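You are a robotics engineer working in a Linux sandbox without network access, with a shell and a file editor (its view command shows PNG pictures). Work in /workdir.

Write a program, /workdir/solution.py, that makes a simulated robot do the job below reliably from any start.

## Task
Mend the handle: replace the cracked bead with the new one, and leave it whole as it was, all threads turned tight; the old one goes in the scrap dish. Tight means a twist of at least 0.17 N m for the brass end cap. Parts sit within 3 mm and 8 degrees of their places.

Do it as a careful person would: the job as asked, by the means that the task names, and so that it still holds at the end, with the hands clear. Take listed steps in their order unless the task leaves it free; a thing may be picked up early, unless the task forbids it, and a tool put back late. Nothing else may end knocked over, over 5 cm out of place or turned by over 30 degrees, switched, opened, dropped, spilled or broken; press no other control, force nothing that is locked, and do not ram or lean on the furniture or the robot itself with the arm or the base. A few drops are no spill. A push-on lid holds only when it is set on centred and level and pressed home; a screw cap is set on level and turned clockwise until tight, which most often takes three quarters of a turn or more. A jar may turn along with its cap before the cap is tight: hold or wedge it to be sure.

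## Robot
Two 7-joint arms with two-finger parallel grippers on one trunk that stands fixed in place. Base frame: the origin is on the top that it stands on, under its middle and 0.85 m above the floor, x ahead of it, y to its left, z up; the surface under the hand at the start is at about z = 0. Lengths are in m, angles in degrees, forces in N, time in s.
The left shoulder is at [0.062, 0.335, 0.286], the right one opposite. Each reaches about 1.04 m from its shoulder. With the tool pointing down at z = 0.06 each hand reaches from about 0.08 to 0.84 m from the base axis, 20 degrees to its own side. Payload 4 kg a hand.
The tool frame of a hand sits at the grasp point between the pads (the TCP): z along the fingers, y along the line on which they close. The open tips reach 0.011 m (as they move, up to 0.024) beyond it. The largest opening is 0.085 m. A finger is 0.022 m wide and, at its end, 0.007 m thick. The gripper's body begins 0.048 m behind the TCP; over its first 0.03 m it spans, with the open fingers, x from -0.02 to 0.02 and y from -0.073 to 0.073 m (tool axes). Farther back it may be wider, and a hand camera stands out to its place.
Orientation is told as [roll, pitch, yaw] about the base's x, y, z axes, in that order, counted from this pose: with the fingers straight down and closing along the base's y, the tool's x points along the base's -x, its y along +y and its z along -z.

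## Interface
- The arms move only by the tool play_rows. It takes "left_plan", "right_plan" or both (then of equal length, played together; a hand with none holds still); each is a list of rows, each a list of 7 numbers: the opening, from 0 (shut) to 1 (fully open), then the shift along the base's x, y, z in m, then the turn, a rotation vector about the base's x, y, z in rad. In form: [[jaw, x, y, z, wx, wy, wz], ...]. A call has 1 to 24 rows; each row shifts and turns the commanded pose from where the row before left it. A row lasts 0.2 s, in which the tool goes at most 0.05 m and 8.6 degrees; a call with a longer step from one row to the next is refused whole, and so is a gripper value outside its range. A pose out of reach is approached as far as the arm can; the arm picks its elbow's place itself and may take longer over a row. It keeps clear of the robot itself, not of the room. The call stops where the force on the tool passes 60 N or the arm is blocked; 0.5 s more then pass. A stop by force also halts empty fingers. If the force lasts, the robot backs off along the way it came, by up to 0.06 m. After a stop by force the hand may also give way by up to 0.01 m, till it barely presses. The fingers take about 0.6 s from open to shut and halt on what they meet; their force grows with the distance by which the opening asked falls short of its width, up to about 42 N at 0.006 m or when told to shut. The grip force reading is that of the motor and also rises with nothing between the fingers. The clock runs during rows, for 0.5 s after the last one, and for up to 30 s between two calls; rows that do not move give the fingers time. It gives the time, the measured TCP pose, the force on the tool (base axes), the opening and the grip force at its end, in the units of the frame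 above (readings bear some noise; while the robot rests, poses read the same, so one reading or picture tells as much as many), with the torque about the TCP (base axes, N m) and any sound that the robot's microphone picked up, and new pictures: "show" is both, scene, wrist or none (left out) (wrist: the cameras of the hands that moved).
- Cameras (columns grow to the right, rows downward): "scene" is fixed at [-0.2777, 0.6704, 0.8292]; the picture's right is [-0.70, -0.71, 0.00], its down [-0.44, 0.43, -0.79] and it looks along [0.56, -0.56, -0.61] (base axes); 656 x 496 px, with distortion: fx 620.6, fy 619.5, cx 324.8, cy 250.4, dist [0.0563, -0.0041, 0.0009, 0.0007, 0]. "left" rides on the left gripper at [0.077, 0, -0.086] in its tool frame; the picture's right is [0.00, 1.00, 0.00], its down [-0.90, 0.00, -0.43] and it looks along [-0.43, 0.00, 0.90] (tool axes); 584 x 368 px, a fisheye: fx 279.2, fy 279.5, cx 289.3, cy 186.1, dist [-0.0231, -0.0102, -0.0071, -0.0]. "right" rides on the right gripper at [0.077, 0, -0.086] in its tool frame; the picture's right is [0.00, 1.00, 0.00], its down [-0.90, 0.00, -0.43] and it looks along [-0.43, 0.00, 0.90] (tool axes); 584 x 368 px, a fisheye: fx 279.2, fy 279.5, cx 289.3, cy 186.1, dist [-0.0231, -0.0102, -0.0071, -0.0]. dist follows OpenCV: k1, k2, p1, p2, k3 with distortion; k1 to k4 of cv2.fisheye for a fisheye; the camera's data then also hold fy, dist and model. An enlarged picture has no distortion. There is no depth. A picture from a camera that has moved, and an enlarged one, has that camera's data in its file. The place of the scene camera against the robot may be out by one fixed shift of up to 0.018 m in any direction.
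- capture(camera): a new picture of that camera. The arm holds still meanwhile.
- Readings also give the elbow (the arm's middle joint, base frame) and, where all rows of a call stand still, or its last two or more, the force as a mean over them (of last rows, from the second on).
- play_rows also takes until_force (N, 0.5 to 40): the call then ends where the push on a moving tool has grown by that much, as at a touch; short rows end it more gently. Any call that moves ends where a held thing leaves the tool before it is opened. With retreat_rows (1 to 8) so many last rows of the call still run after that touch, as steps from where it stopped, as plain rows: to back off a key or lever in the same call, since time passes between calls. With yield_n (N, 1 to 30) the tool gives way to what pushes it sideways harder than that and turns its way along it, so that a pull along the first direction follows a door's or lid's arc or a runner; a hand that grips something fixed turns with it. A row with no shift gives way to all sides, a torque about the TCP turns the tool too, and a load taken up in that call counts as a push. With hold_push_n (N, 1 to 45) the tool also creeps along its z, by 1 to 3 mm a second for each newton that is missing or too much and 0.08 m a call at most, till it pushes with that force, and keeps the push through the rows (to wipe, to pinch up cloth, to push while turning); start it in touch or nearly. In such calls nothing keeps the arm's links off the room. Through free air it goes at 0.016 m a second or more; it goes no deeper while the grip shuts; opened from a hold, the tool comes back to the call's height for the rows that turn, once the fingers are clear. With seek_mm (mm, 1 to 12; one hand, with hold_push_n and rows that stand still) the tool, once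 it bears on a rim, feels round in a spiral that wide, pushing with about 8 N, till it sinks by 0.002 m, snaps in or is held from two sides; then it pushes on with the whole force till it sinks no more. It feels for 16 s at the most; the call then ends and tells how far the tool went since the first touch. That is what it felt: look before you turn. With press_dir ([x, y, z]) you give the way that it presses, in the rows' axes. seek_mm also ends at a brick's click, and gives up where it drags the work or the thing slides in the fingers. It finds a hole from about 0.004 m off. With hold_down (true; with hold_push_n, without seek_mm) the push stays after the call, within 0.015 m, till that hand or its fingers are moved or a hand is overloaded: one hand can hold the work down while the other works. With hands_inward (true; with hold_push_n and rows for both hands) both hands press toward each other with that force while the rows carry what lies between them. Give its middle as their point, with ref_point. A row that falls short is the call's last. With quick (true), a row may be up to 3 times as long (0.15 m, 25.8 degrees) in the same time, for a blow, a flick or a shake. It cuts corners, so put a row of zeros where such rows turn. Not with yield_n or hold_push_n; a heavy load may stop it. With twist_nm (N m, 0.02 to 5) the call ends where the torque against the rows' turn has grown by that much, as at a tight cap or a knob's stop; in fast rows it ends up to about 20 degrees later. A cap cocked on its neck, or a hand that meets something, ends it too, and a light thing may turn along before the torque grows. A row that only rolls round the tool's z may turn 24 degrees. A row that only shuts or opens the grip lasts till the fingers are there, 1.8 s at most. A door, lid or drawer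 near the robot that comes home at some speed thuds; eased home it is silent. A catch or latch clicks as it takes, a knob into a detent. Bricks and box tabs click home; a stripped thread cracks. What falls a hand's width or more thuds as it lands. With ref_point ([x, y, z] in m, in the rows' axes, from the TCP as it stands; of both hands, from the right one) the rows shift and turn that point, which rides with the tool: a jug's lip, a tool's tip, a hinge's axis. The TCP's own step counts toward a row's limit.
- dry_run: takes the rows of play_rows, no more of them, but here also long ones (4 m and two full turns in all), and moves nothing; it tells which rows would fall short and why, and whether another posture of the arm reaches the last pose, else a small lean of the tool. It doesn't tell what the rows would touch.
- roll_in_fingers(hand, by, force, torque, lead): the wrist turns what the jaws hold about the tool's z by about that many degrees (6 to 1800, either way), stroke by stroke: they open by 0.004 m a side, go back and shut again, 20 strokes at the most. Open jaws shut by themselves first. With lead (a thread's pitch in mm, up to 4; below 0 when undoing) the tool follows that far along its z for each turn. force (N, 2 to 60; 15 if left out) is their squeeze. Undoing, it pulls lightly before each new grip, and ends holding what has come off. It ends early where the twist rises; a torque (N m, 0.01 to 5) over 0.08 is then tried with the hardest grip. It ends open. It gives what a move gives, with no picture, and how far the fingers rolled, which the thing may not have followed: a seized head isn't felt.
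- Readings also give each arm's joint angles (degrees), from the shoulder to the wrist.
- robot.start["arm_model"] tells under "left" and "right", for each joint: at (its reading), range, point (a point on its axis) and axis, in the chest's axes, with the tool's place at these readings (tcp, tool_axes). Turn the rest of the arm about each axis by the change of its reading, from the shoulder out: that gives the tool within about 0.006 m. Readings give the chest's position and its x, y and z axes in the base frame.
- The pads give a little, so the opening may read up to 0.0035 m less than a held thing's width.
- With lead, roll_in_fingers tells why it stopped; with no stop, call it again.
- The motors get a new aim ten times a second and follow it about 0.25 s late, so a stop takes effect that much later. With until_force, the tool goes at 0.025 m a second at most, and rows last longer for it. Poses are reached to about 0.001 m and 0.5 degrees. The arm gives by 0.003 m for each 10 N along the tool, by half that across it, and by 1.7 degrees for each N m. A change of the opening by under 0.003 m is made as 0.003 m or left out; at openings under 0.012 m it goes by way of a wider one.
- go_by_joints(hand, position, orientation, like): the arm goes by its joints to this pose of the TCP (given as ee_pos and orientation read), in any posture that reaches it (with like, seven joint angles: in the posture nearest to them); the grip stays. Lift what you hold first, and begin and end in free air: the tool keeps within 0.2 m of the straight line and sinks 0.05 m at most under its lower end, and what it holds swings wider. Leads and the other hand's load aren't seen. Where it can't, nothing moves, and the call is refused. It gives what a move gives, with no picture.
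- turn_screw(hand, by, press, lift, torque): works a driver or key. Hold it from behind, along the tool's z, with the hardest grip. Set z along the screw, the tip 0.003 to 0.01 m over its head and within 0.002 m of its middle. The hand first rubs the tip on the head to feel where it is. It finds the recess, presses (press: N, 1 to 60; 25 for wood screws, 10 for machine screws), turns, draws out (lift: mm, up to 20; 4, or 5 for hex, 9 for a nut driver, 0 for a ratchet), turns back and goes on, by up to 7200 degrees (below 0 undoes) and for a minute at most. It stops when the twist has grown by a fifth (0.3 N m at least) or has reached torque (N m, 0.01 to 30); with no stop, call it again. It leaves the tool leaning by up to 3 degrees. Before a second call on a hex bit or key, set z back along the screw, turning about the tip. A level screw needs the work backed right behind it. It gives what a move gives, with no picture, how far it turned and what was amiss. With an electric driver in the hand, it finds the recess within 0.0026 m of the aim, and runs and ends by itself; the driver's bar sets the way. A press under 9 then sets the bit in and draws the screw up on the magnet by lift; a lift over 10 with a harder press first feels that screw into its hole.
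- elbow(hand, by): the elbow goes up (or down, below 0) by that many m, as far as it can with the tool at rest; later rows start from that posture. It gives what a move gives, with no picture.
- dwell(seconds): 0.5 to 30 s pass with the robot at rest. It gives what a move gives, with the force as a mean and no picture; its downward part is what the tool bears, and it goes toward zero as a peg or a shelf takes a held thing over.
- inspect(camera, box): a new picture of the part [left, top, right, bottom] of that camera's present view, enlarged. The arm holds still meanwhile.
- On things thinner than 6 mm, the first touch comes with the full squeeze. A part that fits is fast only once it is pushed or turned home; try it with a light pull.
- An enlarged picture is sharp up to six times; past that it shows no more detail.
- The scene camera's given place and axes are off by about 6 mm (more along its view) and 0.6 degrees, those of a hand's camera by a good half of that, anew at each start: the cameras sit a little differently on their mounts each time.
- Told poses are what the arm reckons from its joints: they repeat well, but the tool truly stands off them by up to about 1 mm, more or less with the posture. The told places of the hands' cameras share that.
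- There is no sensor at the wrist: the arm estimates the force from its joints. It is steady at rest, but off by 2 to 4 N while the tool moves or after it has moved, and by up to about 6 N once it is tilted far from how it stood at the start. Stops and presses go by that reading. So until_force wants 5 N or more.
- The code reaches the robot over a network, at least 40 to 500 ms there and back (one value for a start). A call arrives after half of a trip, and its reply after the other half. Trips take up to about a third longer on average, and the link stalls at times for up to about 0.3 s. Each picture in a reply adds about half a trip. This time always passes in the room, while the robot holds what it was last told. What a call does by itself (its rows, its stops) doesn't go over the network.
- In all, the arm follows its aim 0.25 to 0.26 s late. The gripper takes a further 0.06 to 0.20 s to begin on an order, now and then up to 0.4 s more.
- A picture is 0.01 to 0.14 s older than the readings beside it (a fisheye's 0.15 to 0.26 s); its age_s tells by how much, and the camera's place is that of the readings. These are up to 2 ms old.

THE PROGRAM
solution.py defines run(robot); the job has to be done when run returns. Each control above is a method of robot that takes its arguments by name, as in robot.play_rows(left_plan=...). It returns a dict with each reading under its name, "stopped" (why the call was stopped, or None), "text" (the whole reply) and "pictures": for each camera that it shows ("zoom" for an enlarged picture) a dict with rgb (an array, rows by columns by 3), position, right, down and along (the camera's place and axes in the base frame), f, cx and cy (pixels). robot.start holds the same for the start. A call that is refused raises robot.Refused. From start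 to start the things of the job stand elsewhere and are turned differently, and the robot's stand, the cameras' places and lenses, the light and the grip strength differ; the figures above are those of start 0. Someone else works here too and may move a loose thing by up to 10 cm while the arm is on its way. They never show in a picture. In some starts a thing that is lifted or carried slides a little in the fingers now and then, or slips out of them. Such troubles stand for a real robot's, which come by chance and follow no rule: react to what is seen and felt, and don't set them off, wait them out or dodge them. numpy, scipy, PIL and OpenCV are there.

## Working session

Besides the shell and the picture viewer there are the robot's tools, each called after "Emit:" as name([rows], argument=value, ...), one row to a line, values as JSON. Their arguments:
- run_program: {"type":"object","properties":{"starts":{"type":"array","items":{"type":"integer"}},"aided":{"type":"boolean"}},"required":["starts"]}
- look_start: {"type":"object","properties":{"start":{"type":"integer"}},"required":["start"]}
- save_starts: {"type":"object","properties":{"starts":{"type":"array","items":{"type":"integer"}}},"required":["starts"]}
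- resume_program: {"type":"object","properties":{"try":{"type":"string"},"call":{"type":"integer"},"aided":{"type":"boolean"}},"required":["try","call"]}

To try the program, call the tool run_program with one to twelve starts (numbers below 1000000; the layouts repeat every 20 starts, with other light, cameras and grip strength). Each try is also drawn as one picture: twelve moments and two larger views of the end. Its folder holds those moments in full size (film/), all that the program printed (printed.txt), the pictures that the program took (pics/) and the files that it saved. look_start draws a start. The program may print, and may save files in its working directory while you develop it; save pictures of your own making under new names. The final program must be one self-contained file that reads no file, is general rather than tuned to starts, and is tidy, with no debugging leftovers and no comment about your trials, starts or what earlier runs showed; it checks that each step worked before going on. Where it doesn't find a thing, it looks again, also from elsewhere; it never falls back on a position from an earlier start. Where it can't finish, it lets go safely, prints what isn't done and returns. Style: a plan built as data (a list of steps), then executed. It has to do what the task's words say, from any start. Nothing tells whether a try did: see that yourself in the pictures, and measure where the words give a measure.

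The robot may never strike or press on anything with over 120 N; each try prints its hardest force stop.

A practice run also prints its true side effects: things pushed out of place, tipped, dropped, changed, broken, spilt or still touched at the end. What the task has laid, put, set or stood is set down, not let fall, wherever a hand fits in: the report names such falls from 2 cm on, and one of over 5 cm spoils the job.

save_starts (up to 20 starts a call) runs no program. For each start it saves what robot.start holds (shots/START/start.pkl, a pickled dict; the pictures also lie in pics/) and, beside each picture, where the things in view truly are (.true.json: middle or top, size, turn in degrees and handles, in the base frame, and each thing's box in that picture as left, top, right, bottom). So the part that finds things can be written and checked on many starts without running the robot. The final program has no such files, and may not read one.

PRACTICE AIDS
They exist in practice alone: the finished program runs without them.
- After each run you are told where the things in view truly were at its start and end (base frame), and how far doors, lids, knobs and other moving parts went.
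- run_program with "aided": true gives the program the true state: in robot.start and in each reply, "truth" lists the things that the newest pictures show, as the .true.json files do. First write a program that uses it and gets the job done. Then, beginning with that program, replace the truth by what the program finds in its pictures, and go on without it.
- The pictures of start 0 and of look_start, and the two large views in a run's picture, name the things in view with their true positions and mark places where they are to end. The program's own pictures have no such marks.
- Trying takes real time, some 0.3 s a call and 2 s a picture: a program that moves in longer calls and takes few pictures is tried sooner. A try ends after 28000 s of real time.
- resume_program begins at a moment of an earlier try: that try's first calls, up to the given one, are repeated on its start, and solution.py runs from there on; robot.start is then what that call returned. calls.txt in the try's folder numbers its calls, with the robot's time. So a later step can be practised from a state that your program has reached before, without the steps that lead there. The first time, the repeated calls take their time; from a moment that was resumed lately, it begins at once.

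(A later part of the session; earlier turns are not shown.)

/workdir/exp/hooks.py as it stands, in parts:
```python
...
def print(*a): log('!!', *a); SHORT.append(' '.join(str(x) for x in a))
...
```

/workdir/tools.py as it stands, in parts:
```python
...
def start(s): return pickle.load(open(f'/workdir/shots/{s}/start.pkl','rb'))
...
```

View /workdir/runs/019_start44/film.png

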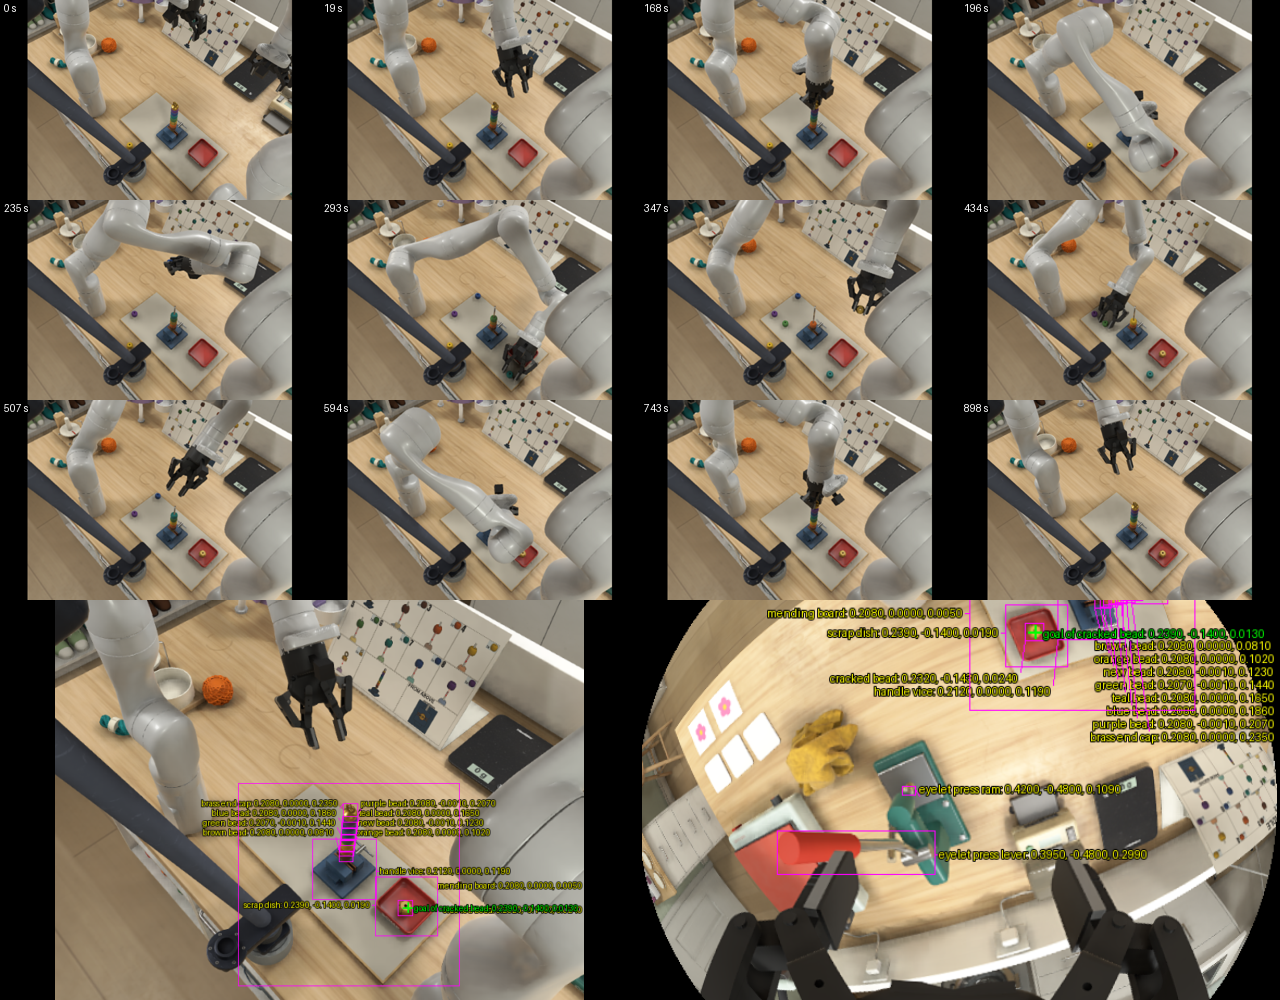

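```bash
cd /workdir && md5sum solution.py && cp solution.py solution_clean_019.py && ls runs/019_start44 && grep -n "roll_in" runs/019_start4[0-9]/calls.txt | cut -c1-220 | head -50
```

```text
9b8a84dd32931784cf8bfd29b041cff4  solution.py
calls.txt
film
film.png
pics
printed.txt
solution.py
runs/019_start40/calls.txt:52:52 111.9 s roll_in_fingers
runs/019_start40/calls.txt:53:53 182.2 s roll_in_fingers
runs/019_start40/calls.txt:394:394 723.2 s roll_in_fingers
runs/019_start40/calls.txt:395:395 777.3 s roll_in_fingers
runs/019_start40/calls.txt:396:396 790.4 s roll_in_fingers
runs/019_start41/calls.txt:37:37 106.0 s roll_in_fingers
runs/019_start41/calls.txt:38:38 177.0 s roll_in_fingers
runs/019_start41/calls.txt:387:387 761.5 s roll_in_fingers
runs/019_start41/calls.txt:388:388 813.5 s roll_in_fingers
runs/019_start41/calls.txt:389:389 826.9 s roll_in_fingers
runs/019_start42/calls.txt:41:41 103.0 s roll_in_fingers
runs/019_start42/calls.txt:42:42 173.7 s roll_in_fingers
runs/019_start42/calls.txt:390:390 697.7 s roll_in_fingers
runs/019_start42/calls.txt:391:391 751.2 s roll_in_fingers
runs/019_start42/calls.txt:392:392 764.2 s roll_in_fingers
runs/019_start43/calls.txt:39:39 98.9 s roll_in_fingers
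runs/019_start43/calls.txt:40:40 169.7 s roll_in_fingers
runs/019_start43/calls.txt:407:407 720.2 s roll_in_fingers
runs/019_start43/calls.txt:408:408 771.6 s roll_in_fingers
runs/019_start43/calls.txt:409:409 784.3 s roll_in_fingers
runs/019_start44/calls.txt:32:32 96.6 s roll_in_fingers
runs/019_start44/calls.txt:33:33 167.9 s roll_in_fingers
runs/019_start44/calls.txt:444:444 807.9 s roll_in_fingers
runs/019_start44/calls.txt:445:445 864.0 s roll_in_fingers
runs/019_start44/calls.txt:446:446 877.0 s roll_in_fingers
runs/019_start45/calls.txt:39:39 100.7 s roll_in_fingers
runs/019_start45/calls.txt:40:40 171.8 s roll_in_fingers
runs/019_start45/calls.txt:423:423 739.8 s roll_in_fingers
runs/019_start45/calls.txt:424:424 793.5 s roll_in_fingers
runs/019_start45/calls.txt:425:425 807.7 s roll_in_fingers
runs/019_start46/calls.txt:32:32 94.7 s roll_in_fingers
runs/019_start46/calls.txt:33:33 165.0 s roll_in_fingers
runs/019_start46/calls.txt:375:375 675.2 s roll_in_fingers
runs/019_start46/calls.txt:376:376 727.6 s roll_in_fingers
runs/019_start46/calls.txt:377:377 740.5 s roll_in_fingers
runs/019_start47/calls.txt:32:32 94.6 s roll_in_fingers
runs/019_start47/calls.txt:33:33 166.5 s roll_in_fingers
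runs/019_start47/calls.txt:386:386 700.2 s roll_in_fingers
runs/019_start47/calls.txt:387:387 753.7 s roll_in_fingers
runs/019_start47/calls.txt:388:388 766.6 s roll_in_fingers
runs/019_start48/calls.txt:41:41 106.0 s roll_in_fingers
runs/019_start48/calls.txt:42:42 178.2 s roll_in_fingers
runs/019_start48/calls.txt:398:398 731.2 s roll_in_fingers
runs/019_start48/calls.txt:399:399 786.7 s roll_in_fingers
runs/019_start48/calls.txt:400:400 800.0 s roll_in_fingers
runs/019_start49/calls.txt:32:32 93.7 s roll_in_fingers
runs/019_start49/calls.txt:33:33 164.7 s roll_in_fingers
runs/019_start49/calls.txt:396:396 717.4 s roll_in_fingers
runs/019_start49/calls.txt:397:397 768.8 s roll_in_fingers
runs/019_start49/calls.txt:398:398 781.9 s roll_in_fingers
```

Emit:
run_program(starts=[50,51,52,53,54,55,56,57,58,59], aided=false)

```text
start 50: the program ran to its end; ended at 744 s after 416 calls; force stops 0; side effects: none; picture: runs/020_start50/film.png
truly, at the start (base frame, m): brown bead middle [0.208, 0.0, 0.081], turned -90.0 degrees; orange bead middle [0.208, 0.0, 0.102], turned -90.0 degrees; new bead middle [0.114, 0.124, 0.02], turned -37.0 degrees; green bead middle [0.208, 0.0, 0.144], turned -90.0 degrees; teal bead middle [0.208, 0.0, 0.165], turned -90.0 degrees; blue bead middle [0.208, 0.0, 0.186], turned -90.0 degrees; purple bead middle [0.208, 0.0, 0.207], turned -90.0 degrees; brass end cap middle [0.208, 0.0, 0.235], turned -90.0 degrees; cracked bead middle [0.208, 0.0, 0.123], turned -90.0 degrees; scrap dish top [0.238, -0.14, 0.013], turned -90.0 degrees; eyelet press lever middle [0.395, -0.48, 0.299], turned to -0.0 degrees (shut 0.0, open 50.0); bag handle leaflet middle [0.687, 0.279, 0.133], turned -91.0 degrees; scrap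 dish middle [0.238, -0.14, 0.019], turned -90.0 degrees; handle vice middle [0.212, 0.0, 0.119], turned -90.0 degrees
truly, at the end (base frame, m): brown bead middle [0.208, 0.0, 0.081], turned -90.0 degrees; orange bead middle [0.208, 0.0, 0.102], turned -90.0 degrees; new bead middle [0.209, 0.0, 0.123], turned -36.0 degrees; green bead middle [0.209, 0.0, 0.144], turned 54.0 degrees; teal bead middle [0.209, 0.0, 0.165], turned -83.0 degrees; blue bead middle [0.208, 0.0, 0.186], turned 6.0 degrees; purple bead middle [0.208, 0.0, 0.207], turned -90.0 degrees; brass end cap middle [0.208, 0.0, 0.235], turned -89.0 degrees; cracked bead middle [0.233, -0.141, 0.024], turned -80.0 degrees; scrap dish top [0.238, -0.14, 0.013], turned -90.0 degrees; eyelet press lever middle [0.395, -0.48, 0.299], turned to -0.0 degrees (shut 0.0, open 50.0); handle vice middle [0.212, 0.0, 0.119], turned -90.0 degrees; mending board middle [0.208, 0.0, 0.005], turned -90.0 degrees; scrap dish middle [0.238, -0.14, 0.019], turned -90.0 degrees; eyelet press ram middle [0.42, -0.48, 0.109], slid to -0.0 (shut 0.0, open 0.022)
truly, parts that move: eyelet press lever turns from 0 (shut) to 50 (open) degrees: -0 at the start, -0 to -0 on the way, -0 at the end; eyelet press ram slides from 0 (shut) to 22 (open) mm: -0 at the start, -0 to -0 on the way, -0 at the end; work table second drawer slides from 0 (shut) to 296 (open) mm: 0 at the start, 0 to 0 on the way, 0 at the end; parcel scale tare button slides from 0 (shut) to 2 (open) mm: -0 at the start, -0 to -0 on the way, -0 at the end; label printer power switch turns from -7 (shut) to 7 (open) degrees: -7 at the start, -7 to -7 on the way, -7 at the end
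put the blue bead on the rod: stopped in row 6 (left hand): the held thing left the tool; the commanded pose is now the measured one
The handle is mended.

start 51: the program ran to its end; ended at 839 s after 417 calls; force stops 0; side effects: none; picture: runs/020_start51/film.png
truly, at the start (base frame, m): brown bead middle [0.208, 0.0, 0.081], turned -90.0 degrees; orange bead middle [0.208, 0.0, 0.102], turned -90.0 degrees; new bead middle [0.14, 0.256, 0.011], turned 103.0 degrees; green bead middle [0.208, 0.0, 0.144], turned -90.0 degrees; teal bead middle [0.208, 0.0, 0.165], turned -90.0 degrees; blue bead middle [0.208, 0.0, 0.186], turned -90.0 degrees; purple bead middle [0.208, 0.0, 0.207], turned -90.0 degrees; brass end cap middle [0.208, 0.0, 0.235], turned -90.0 degrees; cracked bead middle [0.208, 0.0, 0.123], turned -90.0 degrees; scrap dish top [0.238, -0.14, 0.013], turned -90.0 degrees; eyelet press lever middle [0.395, -0.48, 0.299], turned to -0.0 degrees (shut 0.0, open 50.0); bag handle leaflet middle [0.693, 0.271, 0.133], turned -88.0 degrees; scrap dish middle [0.238, -0.14, 0.019], turned -90.0 degrees
truly, at the end (base frame, m): brown bead middle [0.208, 0.0, 0.081], turned -90.0 degrees; orange bead middle [0.208, 0.0, 0.102], turned -90.0 degrees; new bead middle [0.208, 0.0, 0.123], turned 132.0 degrees; green bead middle [0.208, 0.0, 0.144], turned -100.0 degrees; teal bead middle [0.208, 0.0, 0.165], turned 50.0 degrees; blue bead middle [0.207, 0.0, 0.186], turned -100.0 degrees; purple bead middle [0.208, 0.0, 0.207], turned -90.0 degrees; brass end cap middle [0.208, 0.0, 0.235], turned -89.0 degrees; cracked bead middle [0.23, -0.143, 0.024], turned -69.0 degrees; scrap dish top [0.238, -0.14, 0.013],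 turned -90.0 degrees; eyelet press lever middle [0.395, -0.48, 0.299], turned to -0.0 degrees (shut 0.0, open 50.0); handle vice middle [0.212, 0.0, 0.119], turned -90.0 degrees; mending board middle [0.208, 0.0, 0.005], turned -90.0 degrees; scrap dish middle [0.238, -0.14, 0.019], turned -90.0 degrees; eyelet press ram middle [0.42, -0.48, 0.109], slid to -0.0 (shut 0.0, open 0.022)
truly, parts that move: eyelet press lever turns from 0 (shut) to 50 (open) degrees: -0 at the start, -0 to -0 on the way, -0 at the end; eyelet press ram slides from 0 (shut) to 22 (open) mm: -0 at the start, -0 to -0 on the way, -0 at the end; work table second drawer slides from 0 (shut) to 296 (open) mm: 0 at the start, 0 to 0 on the way, 0 at the end; work table third drawer slides from 0 (shut) to 296 (open) mm: 0 at the start, 0 to 0 on the way, 0 at the end; label printer power switch turns from -7 (shut) to 7 (open) degrees: -7 at the start, -7 to -7 on the way, -7 at the end
The handle is mended.

start 52: the program ran to its end; ended at 932 s after 438 calls; force stops 0; side effects: none; picture: runs/020_start52/film.png
truly, at the start (base frame, m): brown bead middle [0.208, 0.0, 0.081], turned -90.0 degrees; orange bead middle [0.208, 0.0, 0.102], turned -90.0 degrees; new bead middle [0.08, 0.044, 0.014], turned 91.0 degrees; green bead middle [0.208, 0.0, 0.144], turned -90.0 degrees; teal bead middle [0.208, 0.0, 0.165], turned -90.0 degrees; blue bead middle [0.208, 0.0, 0.186], turned -90.0 degrees; purple bead middle [0.208, 0.0, 0.207], turned -90.0 degrees; brass end cap middle [0.208, 0.0, 0.235], turned -90.0 degrees; cracked bead middle [0.208, 0.0, 0.123], turned -90.0 degrees; scrap dish top [0.238, -0.14, 0.013], turned -90.0 degrees; eyelet press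 lever middle [0.395, -0.48, 0.299], turned to -0.0 degrees (shut 0.0, open 50.0); handle vice middle [0.212, 0.0, 0.119], turned -90.0 degrees; scrap dish middle [0.238, -0.14, 0.019], turned -90.0 degrees
truly, at the end (base frame, m): brown bead middle [0.208, 0.0, 0.081], turned -90.0 degrees; orange bead middle [0.208, 0.0, 0.102], turned -90.0 degrees; new bead middle [0.208, 0.0, 0.123], turned -9.0 degrees; green bead middle [0.207, 0.001, 0.144], turned -92.0 degrees; teal bead middle [0.207, 0.0, 0.165], turned 30.0 degrees; blue bead middle [0.207, 0.001, 0.186], turned -101.0 degrees; purple bead middle [0.208, 0.001, 0.207], turned -91.0 degrees; brass end cap middle [0.208, 0.0, 0.235], turned -89.0 degrees; cracked bead middle [0.231, -0.142, 0.024], turned -80.0 degrees; scrap dish top [0.238, -0.14, 0.013], turned -90.0 degrees; eyelet press lever middle [0.395, -0.48, 0.299], turned to -0.0 degrees (shut 0.0, open 50.0); handle vice middle [0.212, 0.0, 0.119], turned -90.0 degrees; mending board middle [0.208, 0.0, 0.005], turned -90.0 degrees; scrap dish middle [0.238, -0.14, 0.019], turned -90.0 degrees; eyelet press ram middle [0.42, -0.48, 0.109], slid to -0.0 (shut 0.0, open 0.022)
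truly, parts that move: eyelet press lever turns from 0 (shut) to 50 (open) degrees: -0 at the start, -0 to -0 on the way, -0 at the end; eyelet press ram slides from 0 (shut) to 22 (open) mm: -0 at the start, -0 to -0 on the way, -0 at the end; work table second drawer slides from 0 (shut) to 296 (open) mm: 0 at the start, 0 to 0 on the way, 0 at the end; parcel scale tare button slides from 0 (shut) to 2 (open) mm: -0 at the start, -0 to -0 on the way, -0 at the end; label printer power switch turns from -7 (shut) to 7 (open) degrees: -7 at the start, -7 to -7 on the way, -7 at the end
The handle is mended.

start 53: the program ran to its end; ended at 855 s after 433 calls; force stops 0; side effects: none; picture: runs/020_start53/film.png
truly, at the start (base frame, m): brown bead middle [0.208, 0.05, 0.081], turned -90.0 degrees; orange bead middle [0.208, 0.05, 0.102], turned -90.0 degrees; new bead middle [0.099, 0.174, 0.02], turned 41.0 degrees; green bead middle [0.208, 0.05, 0.144], turned -90.0 degrees; teal bead middle [0.208, 0.05, 0.165], turned -90.0 degrees; blue bead middle [0.208, 0.05, 0.186], turned -90.0 degrees; purple bead middle [0.208, 0.05, 0.207], turned -90.0 degrees; brass end cap middle [0.208, 0.05, 0.235], turned -90.0 degrees; cracked bead middle [0.208, 0.05, 0.123], turned -90.0 degrees; scrap dish top [0.238, -0.09, 0.013], turned -90.0 degrees; eyelet press lever middle [0.395, -0.43, 0.299], turned to -0.0 degrees (shut 0.0, open 50.0); scrap dish middle [0.238, -0.09, 0.019], turned -90.0 degrees; handle vice middle [0.212, 0.05, 0.119], turned -90.0 degrees; label printer power switch middle [0.64, -0.16, 0.073], turned to -7.0 degrees (shut -7.0, open 7.0); mending board middle [0.208, 0.05, 0.005], turned -90.0 degrees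; eyelet press ram middle [0.42, -0.43, 0.109], slid to -0.0 (shut 0.0, open 0.022)
truly, at the end (base frame, m): brown bead middle [0.208, 0.05, 0.081], turned -90.0 degrees; orange bead middle [0.208, 0.05, 0.102], turned -90.0 degrees; new bead middle [0.208, 0.05, 0.123], turned 41.0 degrees; green bead middle [0.208, 0.05, 0.144], turned 51.0 degrees; teal bead middle [0.209, 0.05, 0.165], turned -54.0 degrees; blue bead middle [0.208, 0.049, 0.186], turned -69.0 degrees; purple bead middle [0.208, 0.05, 0.207], turned -26.0 degrees; brass end cap middle [0.208, 0.05, 0.235], turned 90.0 degrees; cracked bead middle [0.241, -0.099, 0.024], turned -79.0 degrees; scrap dish top [0.238, -0.09, 0.013], turned -90.0 degrees; eyelet press lever middle [0.395, -0.43, 0.299], turned to -0.0 degrees (shut 0.0, open 50.0); handle vice middle [0.212, 0.05, 0.119], turned -90.0 degrees; mending board middle [0.208, 0.05, 0.005], turned -90.0 degrees; scrap dish middle [0.238, -0.09, 0.019], turned -90.0 degrees; eyelet press ram middle [0.42, -0.43, 0.109], slid to -0.0 (shut 0.0, open 0.022)
truly, parts that move: eyelet press lever turns from 0 (shut) to 50 (open) degrees: -0 at the start, -0 to -0 on the way, -0 at the end; label printer power switch turns from -7 (shut) to 7 (open) degrees: -7 at the start, -7 to -7 on the way, -7 at the end; eyelet press ram slides from 0 (shut) to 22 (open) mm: -0 at the start, -0 to -0 on the way, -0 at the end; parcel scale tare button slides from 0 (shut) to 2 (open) mm: -0 at the start, -0 to -0 on the way, -0 at the end; work table second drawer slides from 0 (shut) to 296 (open) mm: 0 at the start, 0 to 0 on the way, 0 at the end
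put the purple bead aside: stopped in row 4 (left hand): the held thing left the tool; the commanded pose is now the measured one
The handle is mended.

start 54: the program ran to its end; ended at 901 s after 447 calls; force stops 0; side effects: none; picture: runs/020_start54/film.png
truly, at the start (base frame, m): brown bead middle [0.208, 0.05, 0.081], turned -90.0 degrees; orange bead middle [0.208, 0.05, 0.102], turned -90.0 degrees; new bead middle [0.102, 0.123, 0.02], turned 12.0 degrees; green bead middle [0.208, 0.05, 0.144], turned -90.0 degrees; teal bead middle [0.208, 0.05, 0.165], turned -90.0 degrees; blue bead middle [0.208, 0.05, 0.186], turned -90.0 degrees; purple bead middle [0.208, 0.05, 0.207], turned -90.0 degrees; brass end cap middle [0.208, 0.05, 0.235], turned -90.0 degrees; cracked bead middle [0.208, 0.05, 0.123], turned -90.0 degrees; scrap dish top [0.238, -0.09, 0.013], turned -90.0 degrees; label printer power switch middle [0.64, -0.16, 0.073], turned to -7.0 degrees (shut -7.0, open 7.0); eyelet press lever middle [0.395, -0.43, 0.299], turned to -0.0 degrees (shut 0.0, open 50.0); parcel scale tare button middle [0.614, -0.045, 0.019], slid to -0.0 (shut 0.0, open 0.002); label printer print button middle [0.64, -0.255, 0.07], slid to -0.0 (shut 0.0, open 0.002); label printer lid middle [0.716, -0.21, 0.095], turned to -0.0 degrees (shut 0.0, open 100.0); scrap dish middle [0.238, -0.09, 0.019], turned -90.0 degrees
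truly, at the end (base frame, m): brown bead middle [0.208, 0.05, 0.081], turned -90.0 degrees; orange bead middle [0.208, 0.05, 0.102], turned -90.0 degrees; new bead middle [0.208, 0.05, 0.123], turned -158.0 degrees; green bead middle [0.208, 0.05, 0.144], turned -21.0 degrees; teal bead middle [0.208, 0.049, 0.165], turned -60.0 degrees; blue bead middle [0.208, 0.05, 0.186], turned -90.0 degrees; purple bead middle [0.208, 0.05, 0.207], turned -80.0 degrees; brass end cap middle [0.208, 0.05, 0.235], turned -88.0 degrees; cracked bead middle [0.239, -0.084, 0.024], turned -140.0 degrees; scrap dish top [0.238, -0.09, 0.013], turned -90.0 degrees; eyelet press lever middle [0.395, -0.43, 0.299], turned to -0.0 degrees (shut 0.0, open 50.0); handle vice middle [0.212, 0.05, 0.119], turned -90.0 degrees; mending board middle [0.208, 0.05, 0.005], turned -90.0 degrees; scrap dish middle [0.238, -0.09, 0.019], turned -90.0 degrees; eyelet press ram middle [0.42, -0.43, 0.109], slid to -0.0 (shut 0.0, open 0.022)
truly, parts that move: label printer power switch turns from -7 (shut) to 7 (open) degrees: -7 at the start, -7 to -7 on the way, -7 at the end; eyelet press lever turns from 0 (shut) to 50 (open) degrees: -0 at the start, -0 to -0 on the way, -0 at the end; parcel scale tare button slides from 0 (shut) to 2 (open) mm: -0 at the start, -0 to -0 on the way, -0 at the end; label printer print button slides from 0 (shut) to 2 (open) mm: -0 at the start, -0 to -0 on the way, -0 at the end; label printer lid turns from 0 (shut) to 100 (open) degrees: -0 at the start, -0 to -0 on the way, -0 at the end; eyelet press ram slides from 0 (shut) to 22 (open) mm: -0 at the start, -0 to -0 on the way, -0 at the end; work table second drawer slides from 0 (shut) to 296 (open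) mm: 0 at the start, 0 to 0 on the way, 0 at the end; work table third drawer slides from 0 (shut) to 296 (open) mm: 0 at the start, 0 to 0 on the way, 0 at the end
put the new bead on the rod: the hand cannot get at the new bead
put the end cap on the rod: the end cap is not where it was thought to be
The handle is mended.

start 55: the program ran to its end; ended at 906 s after 425 calls; force stops 0; side effects: none; picture: runs/020_start55/film.png
truly, at the start (base frame, m): brown bead middle [0.208, 0.0, 0.081], turned -90.0 degrees; orange bead middle [0.208, 0.0, 0.102], turned -90.0 degrees; new bead middle [0.14, 0.228, 0.011], turned 106.0 degrees; green bead middle [0.208, 0.0, 0.144], turned -90.0 degrees; teal bead middle [0.208, 0.0, 0.165], turned -90.0 degrees; blue bead middle [0.208, 0.0, 0.186], turned -90.0 degrees; purple bead middle [0.208, 0.0, 0.207], turned -90.0 degrees; brass end cap middle [0.208, 0.0, 0.235], turned -90.0 degrees; cracked bead middle [0.208, 0.0, 0.123], turned -90.0 degrees; scrap dish top [0.238, -0.14, 0.013], turned -90.0 degrees; eyelet press lever middle [0.395, -0.48, 0.299], turned to -0.0 degrees (shut 0.0, open 50.0); scrap dish middle [0.238, -0.14, 0.019], turned -90.0 degrees; handle vice middle [0.212, 0.0, 0.119], turned -90.0 degrees; eyelet press ram middle [0.42, -0.48, 0.109], slid to -0.0 (shut 0.0, open 0.022); label printer power switch middle [0.64, -0.21, 0.073], turned to -7.0 degrees (shut -7.0, open 7.0)
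truly, at the end (base frame, m): brown bead middle [0.208, 0.0, 0.081], turned -90.0 degrees; orange bead middle [0.208, 0.0, 0.102], turned -90.0 degrees; new bead middle [0.208, 0.0, 0.123], turned 76.0 degrees; green bead middle [0.208, 0.001, 0.144], turned -90.0 degrees; teal bead middle [0.208, 0.0, 0.165], turned 39.0 degrees; blue bead middle [0.208, 0.001, 0.186], turned -51.0 degrees; purple bead middle [0.208, 0.001, 0.207], turned -92.0 degrees; brass end cap middle [0.208, 0.0, 0.235], turned -89.0 degrees; cracked bead middle [0.23, -0.141, 0.024], turned -70.0 degrees; scrap dish top [0.238, -0.14, 0.013], turned -90.0 degrees; eyelet press lever middle [0.395, -0.48, 0.299], turned to -0.0 degrees (shut 0.0, open 50.0); handle vice middle [0.212, 0.0, 0.119], turned -90.0 degrees; mending board middle [0.208, 0.0, 0.005], turned -90.0 degrees; scrap dish middle [0.238, -0.14, 0.019], turned -90.0 degrees; eyelet press ram middle [0.42, -0.48, 0.109], slid to -0.0 (shut 0.0, open 0.022)
truly, parts that move: eyelet press lever turns from 0 (shut) to 50 (open) degrees: -0 at the start, -0 to -0 on the way, -0 at the end; eyelet press ram slides from 0 (shut) to 22 (open) mm: -0 at the start, -0 to -0 on the way, -0 at the end; label printer power switch turns from -7 (shut) to 7 (open) degrees: -7 at the start, -7 to -7 on the way, -7 at the end; parcel scale tare button slides from 0 (shut) to 2 (open) mm: -0 at the start, -0 to -0 on the way, -0 at the end; work table second drawer slides from 0 (shut) to 296 (open) mm: 0 at the start, 0 to 0 on the way, 0 at the end
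The handle is mended.

start 56: the program ran to its end; ended at 865 s after 401 calls; force stops 0; side effects: none; picture: runs/020_start56/film.png
truly, at the start (base frame, m): brown bead middle [0.208, 0.0, 0.081], turned -90.0 degrees; orange bead middle [0.208, 0.0, 0.102], turned -90.0 degrees; new bead middle [0.118, 0.144, 0.02], turned 177.0 degrees; green bead middle [0.208, 0.0, 0.144], turned -90.0 degrees; teal bead middle [0.208, 0.0, 0.165], turned -90.0 degrees; blue bead middle [0.208, 0.0, 0.186], turned -90.0 degrees; purple bead middle [0.208, 0.0, 0.207], turned -90.0 degrees; brass end cap middle [0.208, 0.0, 0.235], turned -90.0 degrees; cracked bead middle [0.208, 0.0, 0.123], turned -90.0 degrees; scrap dish top [0.238, -0.14, 0.013], turned -90.0 degrees; eyelet press lever middle [0.395, -0.48, 0.299], turned to -0.0 degrees (shut 0.0, open 50.0); eyelet press ram middle [0.42, -0.48, 0.109], slid to -0.0 (shut 0.0, open 0.022); label printer power switch middle [0.64, -0.21, 0.073], turned to -7.0 degrees (shut -7.0, open 7.0); label printer print button middle [0.64, -0.305, 0.07], slid to -0.0 (shut 0.0, open 0.002); scrap dish middle [0.238, -0.14, 0.019], turned -90.0 degrees; handle vice middle [0.212, 0.0, 0.119], turned -90.0 degrees
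truly, at the end (base frame, m): brown bead middle [0.208, 0.001, 0.081], turned -90.0 degrees; orange bead middle [0.208, 0.001, 0.102], turned -90.0 degrees; new bead middle [0.208, 0.0, 0.123], turned -167.0 degrees; green bead middle [0.208, 0.0, 0.144], turned -61.0 degrees; teal bead middle [0.207, 0.0, 0.165], turned -113.0 degrees; blue bead middle [0.208, 0.0, 0.186], turned 40.0 degrees; purple bead middle [0.208, 0.0, 0.207], turned -94.0 degrees; brass end cap middle [0.208, 0.0, 0.235], turned -91.0 degrees; cracked bead middle [0.239, -0.146, 0.024], turned -78.0 degrees; scrap dish top [0.238, -0.14, 0.013], turned -90.0 degrees; eyelet press lever middle [0.395, -0.48, 0.299], turned to -0.0 degrees (shut 0.0, open 50.0); handle vice middle [0.212, 0.0, 0.119], turned -90.0 degrees; mending board middle [0.208, 0.0, 0.005], turned -90.0 degrees; scrap dish middle [0.238, -0.14, 0.019], turned -90.0 degrees; eyelet press ram middle [0.42, -0.48, 0.109], slid to -0.0 (shut 0.0, open 0.022)
truly, parts that move: eyelet press lever turns from 0 (shut) to 50 (open) degrees: -0 at the start, -0 to -0 on the way, -0 at the end; eyelet press ram slides from 0 (shut) to 22 (open) mm: -0 at the start, -0 to -0 on the way, -0 at the end; label printer power switch turns from -7 (shut) to 7 (open) degrees: -7 at the start, -7 to -7 on the way, -7 at the end; label printer print button slides from 0 (shut) to 2 (open) mm: -0 at the start, -0 to -0 on the way, -0 at the end; parcel scale tare button slides from 0 (shut) to 2 (open) mm: -0 at the start, -0 to -0 on the way, -0 at the end; work table second drawer slides from 0 (shut) to 296 (open) mm: 0 at the start, 0 to 0 on the way, 0 at the end
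The handle is mended.

start 57: the program ran to its end; ended at 747 s after 408 calls; force stops 0; side effects: none; picture: runs/020_start57/film.png
truly, at the start (base frame, m): brown bead middle [0.208, 0.0, 0.081], turned -90.0 degrees; orange bead middle [0.208, 0.0, 0.102], turned -90.0 degrees; new bead middle [0.169, 0.235, 0.011], turned -132.0 degrees; green bead middle [0.208, 0.0, 0.144], turned -90.0 degrees; teal bead middle [0.208, 0.0, 0.165], turned -90.0 degrees; blue bead middle [0.208, 0.0, 0.186], turned -90.0 degrees; purple bead middle [0.208, 0.0, 0.207], turned -90.0 degrees; brass end cap middle [0.208, 0.0, 0.235], turned -90.0 degrees; cracked bead middle [0.208, 0.0, 0.123], turned -90.0 degrees; scrap dish top [0.238, -0.14, 0.013], turned -90.0 degrees; eyelet press lever middle [0.395, -0.48, 0.299], turned to -0.0 degrees (shut 0.0, open 50.0); scrap dish middle [0.238, -0.14, 0.019], turned -90.0 degrees; handle vice middle [0.212, 0.0, 0.119], turned -90.0 degrees; mending board middle [0.208, 0.0, 0.005], turned -90.0 degrees; label printer power switch middle [0.64, -0.21, 0.073], turned to -7.0 degrees (shut -7.0, open 7.0)
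truly, at the end (base frame, m): brown bead middle [0.208, 0.0, 0.081], turned -90.0 degrees; orange bead middle [0.208, 0.0, 0.102], turned -90.0 degrees; new bead middle [0.208, 0.0, 0.123], turned -93.0 degrees; green bead middle [0.207, 0.0, 0.144], turned -100.0 degrees; teal bead middle [0.207, 0.0, 0.165], turned 50.0 degrees; blue bead middle [0.208, 0.0, 0.186], turned -60.0 degrees; purple bead middle [0.208, -0.001, 0.207], turned -99.0 degrees; brass end cap middle [0.208, 0.0, 0.235], turned -88.0 degrees; cracked bead middle [0.228, -0.141, 0.024], turned -80.0 degrees; scrap dish top [0.238, -0.14, 0.013], turned -90.0 degrees; eyelet press lever middle [0.395, -0.48, 0.299], turned to -0.0 degrees (shut 0.0, open 50.0); handle vice middle [0.212, 0.0, 0.119], turned -90.0 degrees; mending board middle [0.208, 0.0, 0.005], turned -90.0 degrees; scrap dish middle [0.238, -0.14, 0.019], turned -90.0 degrees; eyelet press ram middle [0.42, -0.48, 0.109], slid to -0.0 (shut 0.0, open 0.022)
truly, parts that move: eyelet press lever turns from 0 (shut) to 50 (open) degrees: -0 at the start, -0 to -0 on the way, -0 at the end; label printer power switch turns from -7 (shut) to 7 (open) degrees: -7 at the start, -7 to -7 on the way, -7 at the end; eyelet press ram slides from 0 (shut) to 22 (open) mm: -0 at the start, -0 to -0 on the way, -0 at the end; parcel scale tare button slides from 0 (shut) to 2 (open) mm: -0 at the start, -0 to -0 on the way, -0 at the end
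The handle is mended.

start 58: the program ran to its end; ended at 723 s after 383 calls; force stops 0; side effects: none; picture: runs/020_start58/film.png
truly, at the start (base frame, m): brown bead middle [0.65, 0.242, 0.081], turned -180.0 degrees; orange bead middle [0.65, 0.242, 0.102], turned 180.0 degrees; new bead middle [0.69, 0.427, 0.011], turned 27.0 degrees; green bead middle [0.65, 0.242, 0.144], turned -180.0 degrees; teal bead middle [0.65, 0.242, 0.165], turned -180.0 degrees; blue bead middle [0.65, 0.242, 0.186], turned -180.0 degrees; purple bead middle [0.65, 0.242, 0.207], turned -180.0 degrees; brass end cap middle [0.65, 0.242, 0.235], turned -180.0 degrees; cracked bead middle [0.65, 0.242, 0.123], turned 180.0 degrees; scrap dish top [0.51, 0.212, 0.013], turned 180.0 degrees; eyelet press lever middle [0.17, 0.055, 0.299], turned to -0.0 degrees (shut 0.0, open 50.0); eyelet press ram middle [0.17, 0.03, 0.109], slid to -0.0 (shut 0.0, open 0.022); label printer print button middle [0.345, -0.19, 0.07], slid to -0.0 (shut 0.0, open 0.002); label printer power switch middle [0.44, -0.19, 0.073], turned to -7.0 degrees (shut -7.0, open 7.0); label printer lid middle [0.39, -0.266, 0.095], turned to -0.0 degrees (shut 0.0, open 100.0)
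truly, at the end (base frame, m): brown bead middle [0.651, 0.242, 0.081], turned 180.0 degrees; orange bead middle [0.651, 0.242, 0.102], turned 180.0 degrees; new bead middle [0.651, 0.242, 0.123], turned -13.0 degrees; green bead middle [0.651, 0.243, 0.144], turned -170.0 degrees; teal bead middle [0.651, 0.242, 0.165], turned 170.0 degrees; blue bead middle [0.651, 0.242, 0.186], turned 180.0 degrees; purple bead middle [0.65, 0.242, 0.207], turned 180.0 degrees; brass end cap middle [0.65, 0.242, 0.235], turned -176.0 degrees; cracked bead middle [0.515, 0.217, 0.024], turned 150.0 degrees; scrap dish top [0.51, 0.212, 0.013], turned 180.0 degrees; handle vice middle [0.65, 0.238, 0.119], turned 180.0 degrees; scrap dish middle [0.51, 0.212, 0.019], turned 180.0 degrees; mending board middle [0.65, 0.242, 0.005], turned 180.0 degrees; label printer plug middle [0.23, -0.399, 0.12], turned -180.0 degrees; label printer lid middle [0.39, -0.266, 0.095], turned to -0.0 degrees (shut 0.0, open 100.0)
truly, parts that move: eyelet press lever turns from 0 (shut) to 50 (open) degrees: -0 at the start, -0 to -0 on the way, -0 at the end; eyelet press ram slides from 0 (shut) to 22 (open) mm: -0 at the start, -0 to -0 on the way, -0 at the end; label printer print button slides from 0 (shut) to 2 (open) mm: -0 at the start, -0 to -0 on the way, -0 at the end; label printer power switch turns from -7 (shut) to 7 (open) degrees: -7 at the start, -7 to -7 on the way, -7 at the end; label printer lid turns from 0 (shut) to 100 (open) degrees: -0 at the start, -0 to -0 on the way, -0 at the end; work table second drawer slides from 0 (shut) to 296 (open) mm: 0 at the start, 0 to 0 on the way, 0 at the end; parcel scale tare button slides from 0 (shut) to 2 (open) mm: -0 at the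 start, -0 to -0 on the way, -0 at the end
The handle is mended.

start 59: the program ran to its end; ended at 872 s after 407 calls; force stops 0; side effects: none; picture: runs/020_start59/film.png
truly, at the start (base frame, m): brown bead middle [0.208, 0.0, 0.081], turned -90.0 degrees; orange bead middle [0.208, 0.0, 0.102], turned -90.0 degrees; new bead middle [0.071, 0.054, 0.014], turned -90.0 degrees; green bead middle [0.208, 0.0, 0.144], turned -90.0 degrees; teal bead middle [0.208, 0.0, 0.165], turned -90.0 degrees; blue bead middle [0.208, 0.0, 0.186], turned -90.0 degrees; purple bead middle [0.208, 0.0, 0.207], turned -90.0 degrees; brass end cap middle [0.208, 0.0, 0.235], turned -90.0 degrees; cracked bead middle [0.208, 0.0, 0.123], turned -90.0 degrees; scrap dish top [0.238, -0.14, 0.013], turned -90.0 degrees; eyelet press lever middle [0.395, -0.48, 0.299], turned to -0.0 degrees (shut 0.0, open 50.0); label printer power switch middle [0.64, -0.21, 0.073], turned to -7.0 degrees (shut -7.0, open 7.0); label printer print button middle [0.64, -0.305, 0.07], slid to -0.0 (shut 0.0, open 0.002); eyelet press ram middle [0.42, -0.48, 0.109], slid to -0.0 (shut 0.0, open 0.022); scrap dish middle [0.238, -0.14, 0.019], turned -90.0 degrees; parcel scale tare button middle [0.614, -0.095, 0.019], slid to -0.0 (shut 0.0, open 0.002)
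truly, at the end (base frame, m): brown bead middle [0.208, 0.0, 0.081], turned -90.0 degrees; orange bead middle [0.208, 0.0, 0.102], turned -90.0 degrees; new bead middle [0.207, 0.0, 0.123], turned 32.0 degrees; green bead middle [0.208, 0.001, 0.144], turned -100.0 degrees; teal bead middle [0.208, 0.0, 0.165], turned 21.0 degrees; blue bead middle [0.208, 0.0, 0.186], turned -90.0 degrees; purple bead middle [0.209, 0.0, 0.207], turned -97.0 degrees; brass end cap middle [0.208, 0.0, 0.235], turned -88.0 degrees; cracked bead middle [0.232, -0.141, 0.024], turned -80.0 degrees; scrap dish top [0.238, -0.14, 0.013], turned -90.0 degrees; eyelet press lever middle [0.395, -0.48, 0.299], turned to -0.0 degrees (shut 0.0, open 50.0); handle vice middle [0.212, 0.0, 0.119], turned -90.0 degrees; mending board middle [0.208, 0.0, 0.005], turned -90.0 degrees; scrap dish middle [0.238, -0.14, 0.019], turned -90.0 degrees; eyelet press ram middle [0.42, -0.48, 0.109], slid to -0.0 (shut 0.0, open 0.022)
truly, parts that move: eyelet press lever turns from 0 (shut) to 50 (open) degrees: -0 at the start, -0 to -0 on the way, -0 at the end; label printer power switch turns from -7 (shut) to 7 (open) degrees: -7 at the start, -7 to -7 on the way, -7 at the end; label printer print button slides from 0 (shut) to 2 (open) mm: -0 at the start, -0 to -0 on the way, -0 at the end; eyelet press ram slides from 0 (shut) to 22 (open) mm: -0 at the start, -0 to -0 on the way, -0 at the end; parcel scale tare button slides from 0 (shut) to 2 (open) mm: -0 at the start, -0 to -0 on the way, -0 at the end; work table second drawer slides from 0 (shut) to 296 (open) mm: 0 at the start, 0 to 0 on the way, 0 at the end
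The handle is mended.
```

View /workdir/runs/020_start54/film.png

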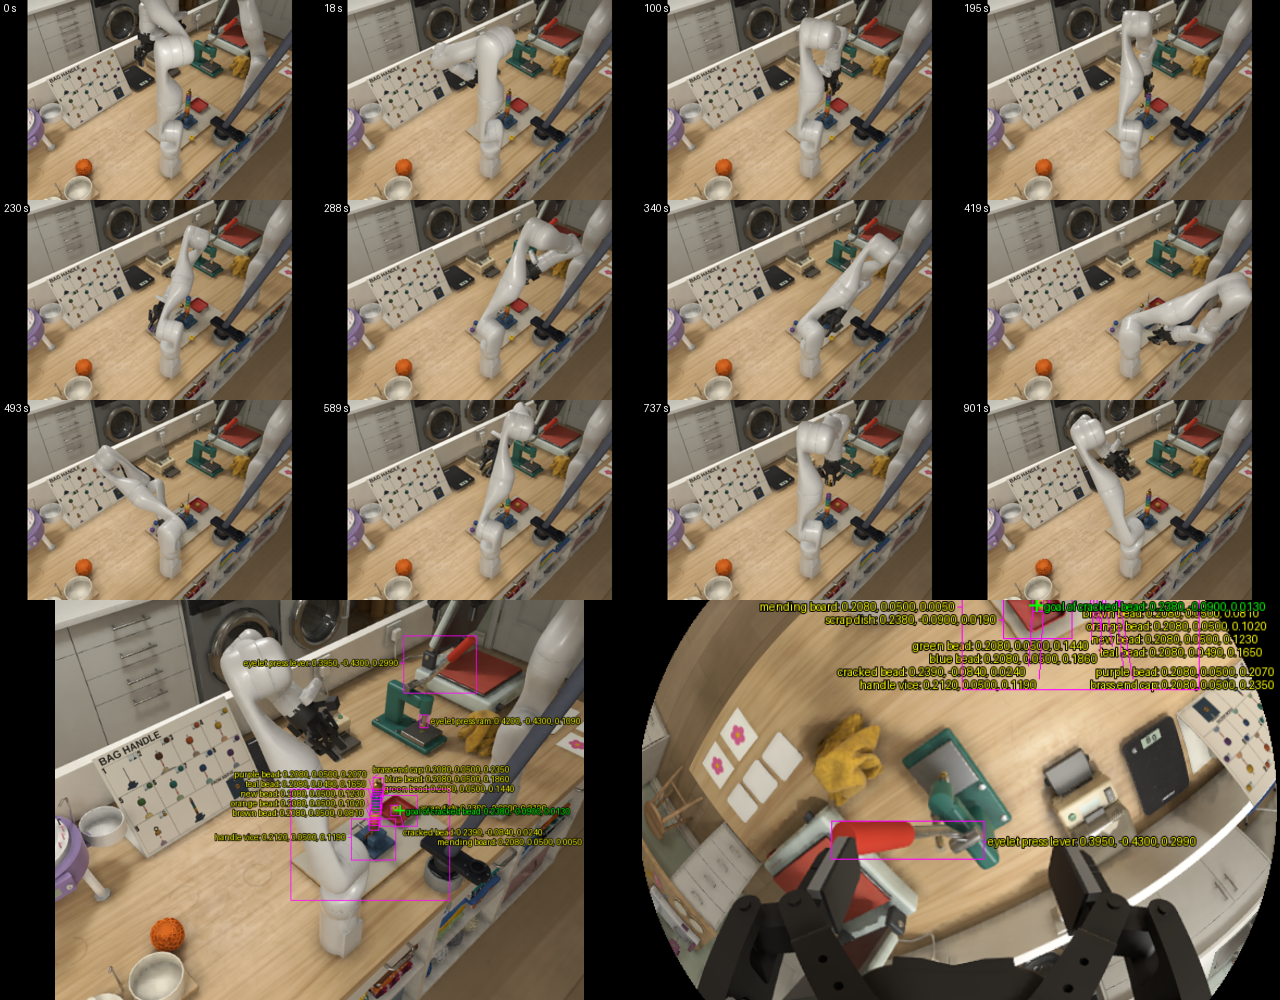

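View /workdir/runs/020_start53/film.png

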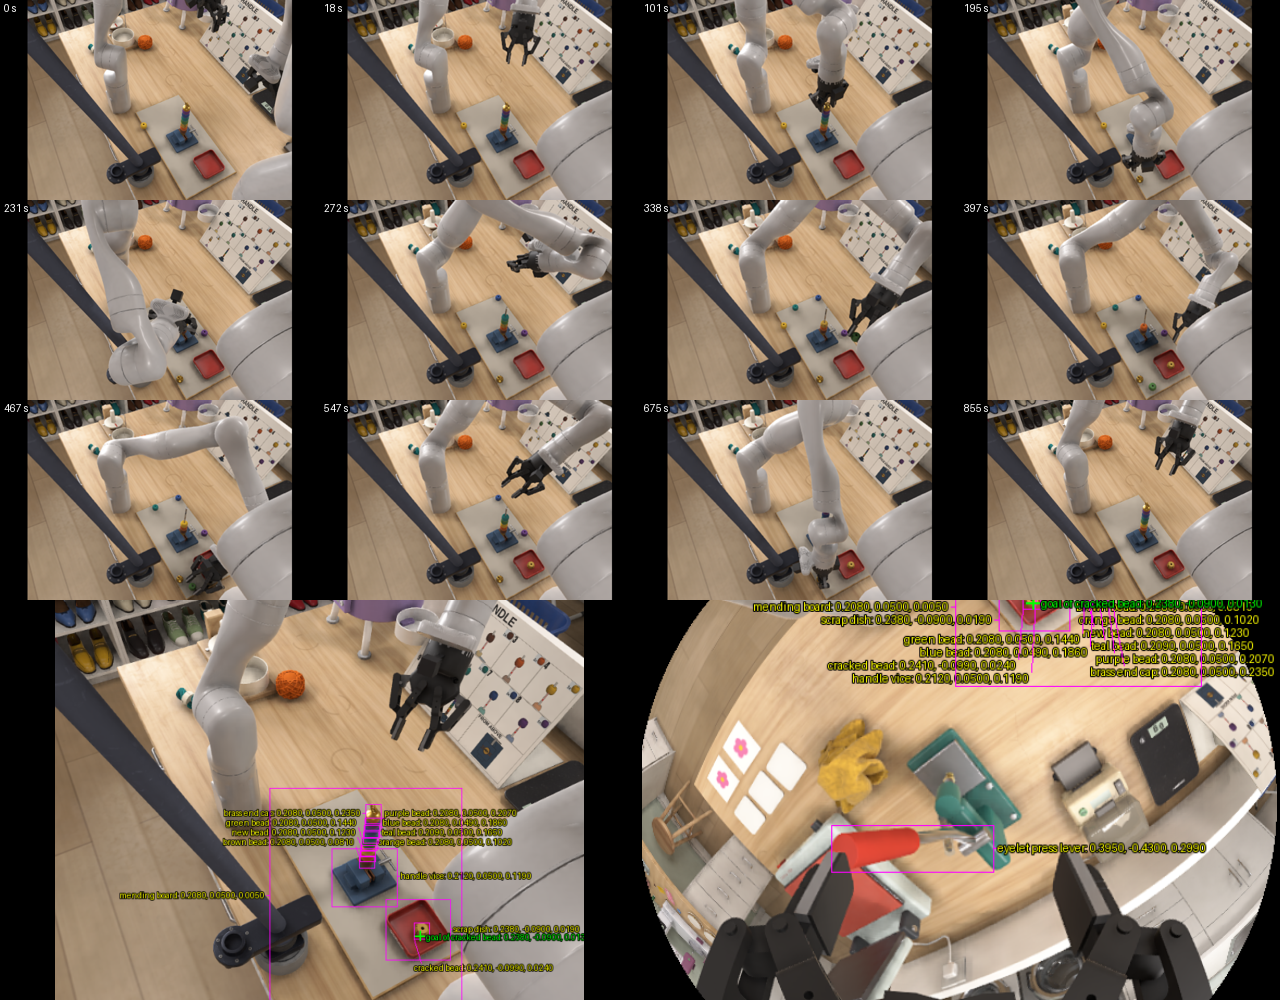

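```bash
cd /workdir; grep -h "roll_in" runs/020_start5[349]/calls.txt; tail -22 runs/020_start54/calls.txt; ls runs/020_start54/pics | wc -l
```

```text
33 100.6 s roll_in_fingers
34 172.5 s roll_in_fingers
413 766.2 s roll_in_fingers
414 822.5 s roll_in_fingers
415 835.6 s roll_in_fingers
32 99.9 s roll_in_fingers
33 171.9 s roll_in_fingers
423 810.6 s roll_in_fingers
424 866.6 s roll_in_fingers
425 879.7 s roll_in_fingers
32 102.2 s roll_in_fingers
33 173.6 s roll_in_fingers
388 787.2 s roll_in_fingers
389 840.5 s roll_in_fingers
390 853.8 s roll_in_fingers
424 866.6 s roll_in_fingers
425 879.7 s roll_in_fingers
426 881.0 s play_rows
427 883.0 s play_rows
428 883.3 s inspect
429 885.0 s play_rows
430 885.4 s dry_run
431 885.7 s dry_run
432 887.7 s play_rows
433 890.0 s elbow
434 890.4 s dry_run
435 892.4 s play_rows
436 892.7 s dry_run
437 894.1 s play_rows
438 894.4 s capture
439 895.7 s inspect
440 896.3 s dry_run
441 896.6 s dry_run
442 899.0 s play_rows
443 899.4 s dry_run
444 900.8 s play_rows
445 901.1 s capture
130
```

```bash
cd /workdir && cmp solution.py solution_clean_019.py && cat > solution.py <<'EOF'
def run(robot):
    print("end of tightening:", robot.start["stopped"], "| rolled", robot.start.get("fingers rolled"))
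    r = robot.roll_in_fingers(hand="left", by=40, force=60, lead=0.8, torque=0.2)
    print("check at 0.2 N m:", r["stopped"], "| rolled", r["fingers rolled"])
    robot.play_rows(left_plan=[[0.5, 0, 0, 0, 0, 0, 0]] + [[0.5, 0, 0, 0.012, 0, 0, 0]] * 6)
EOF
```

```text
(no output)
```

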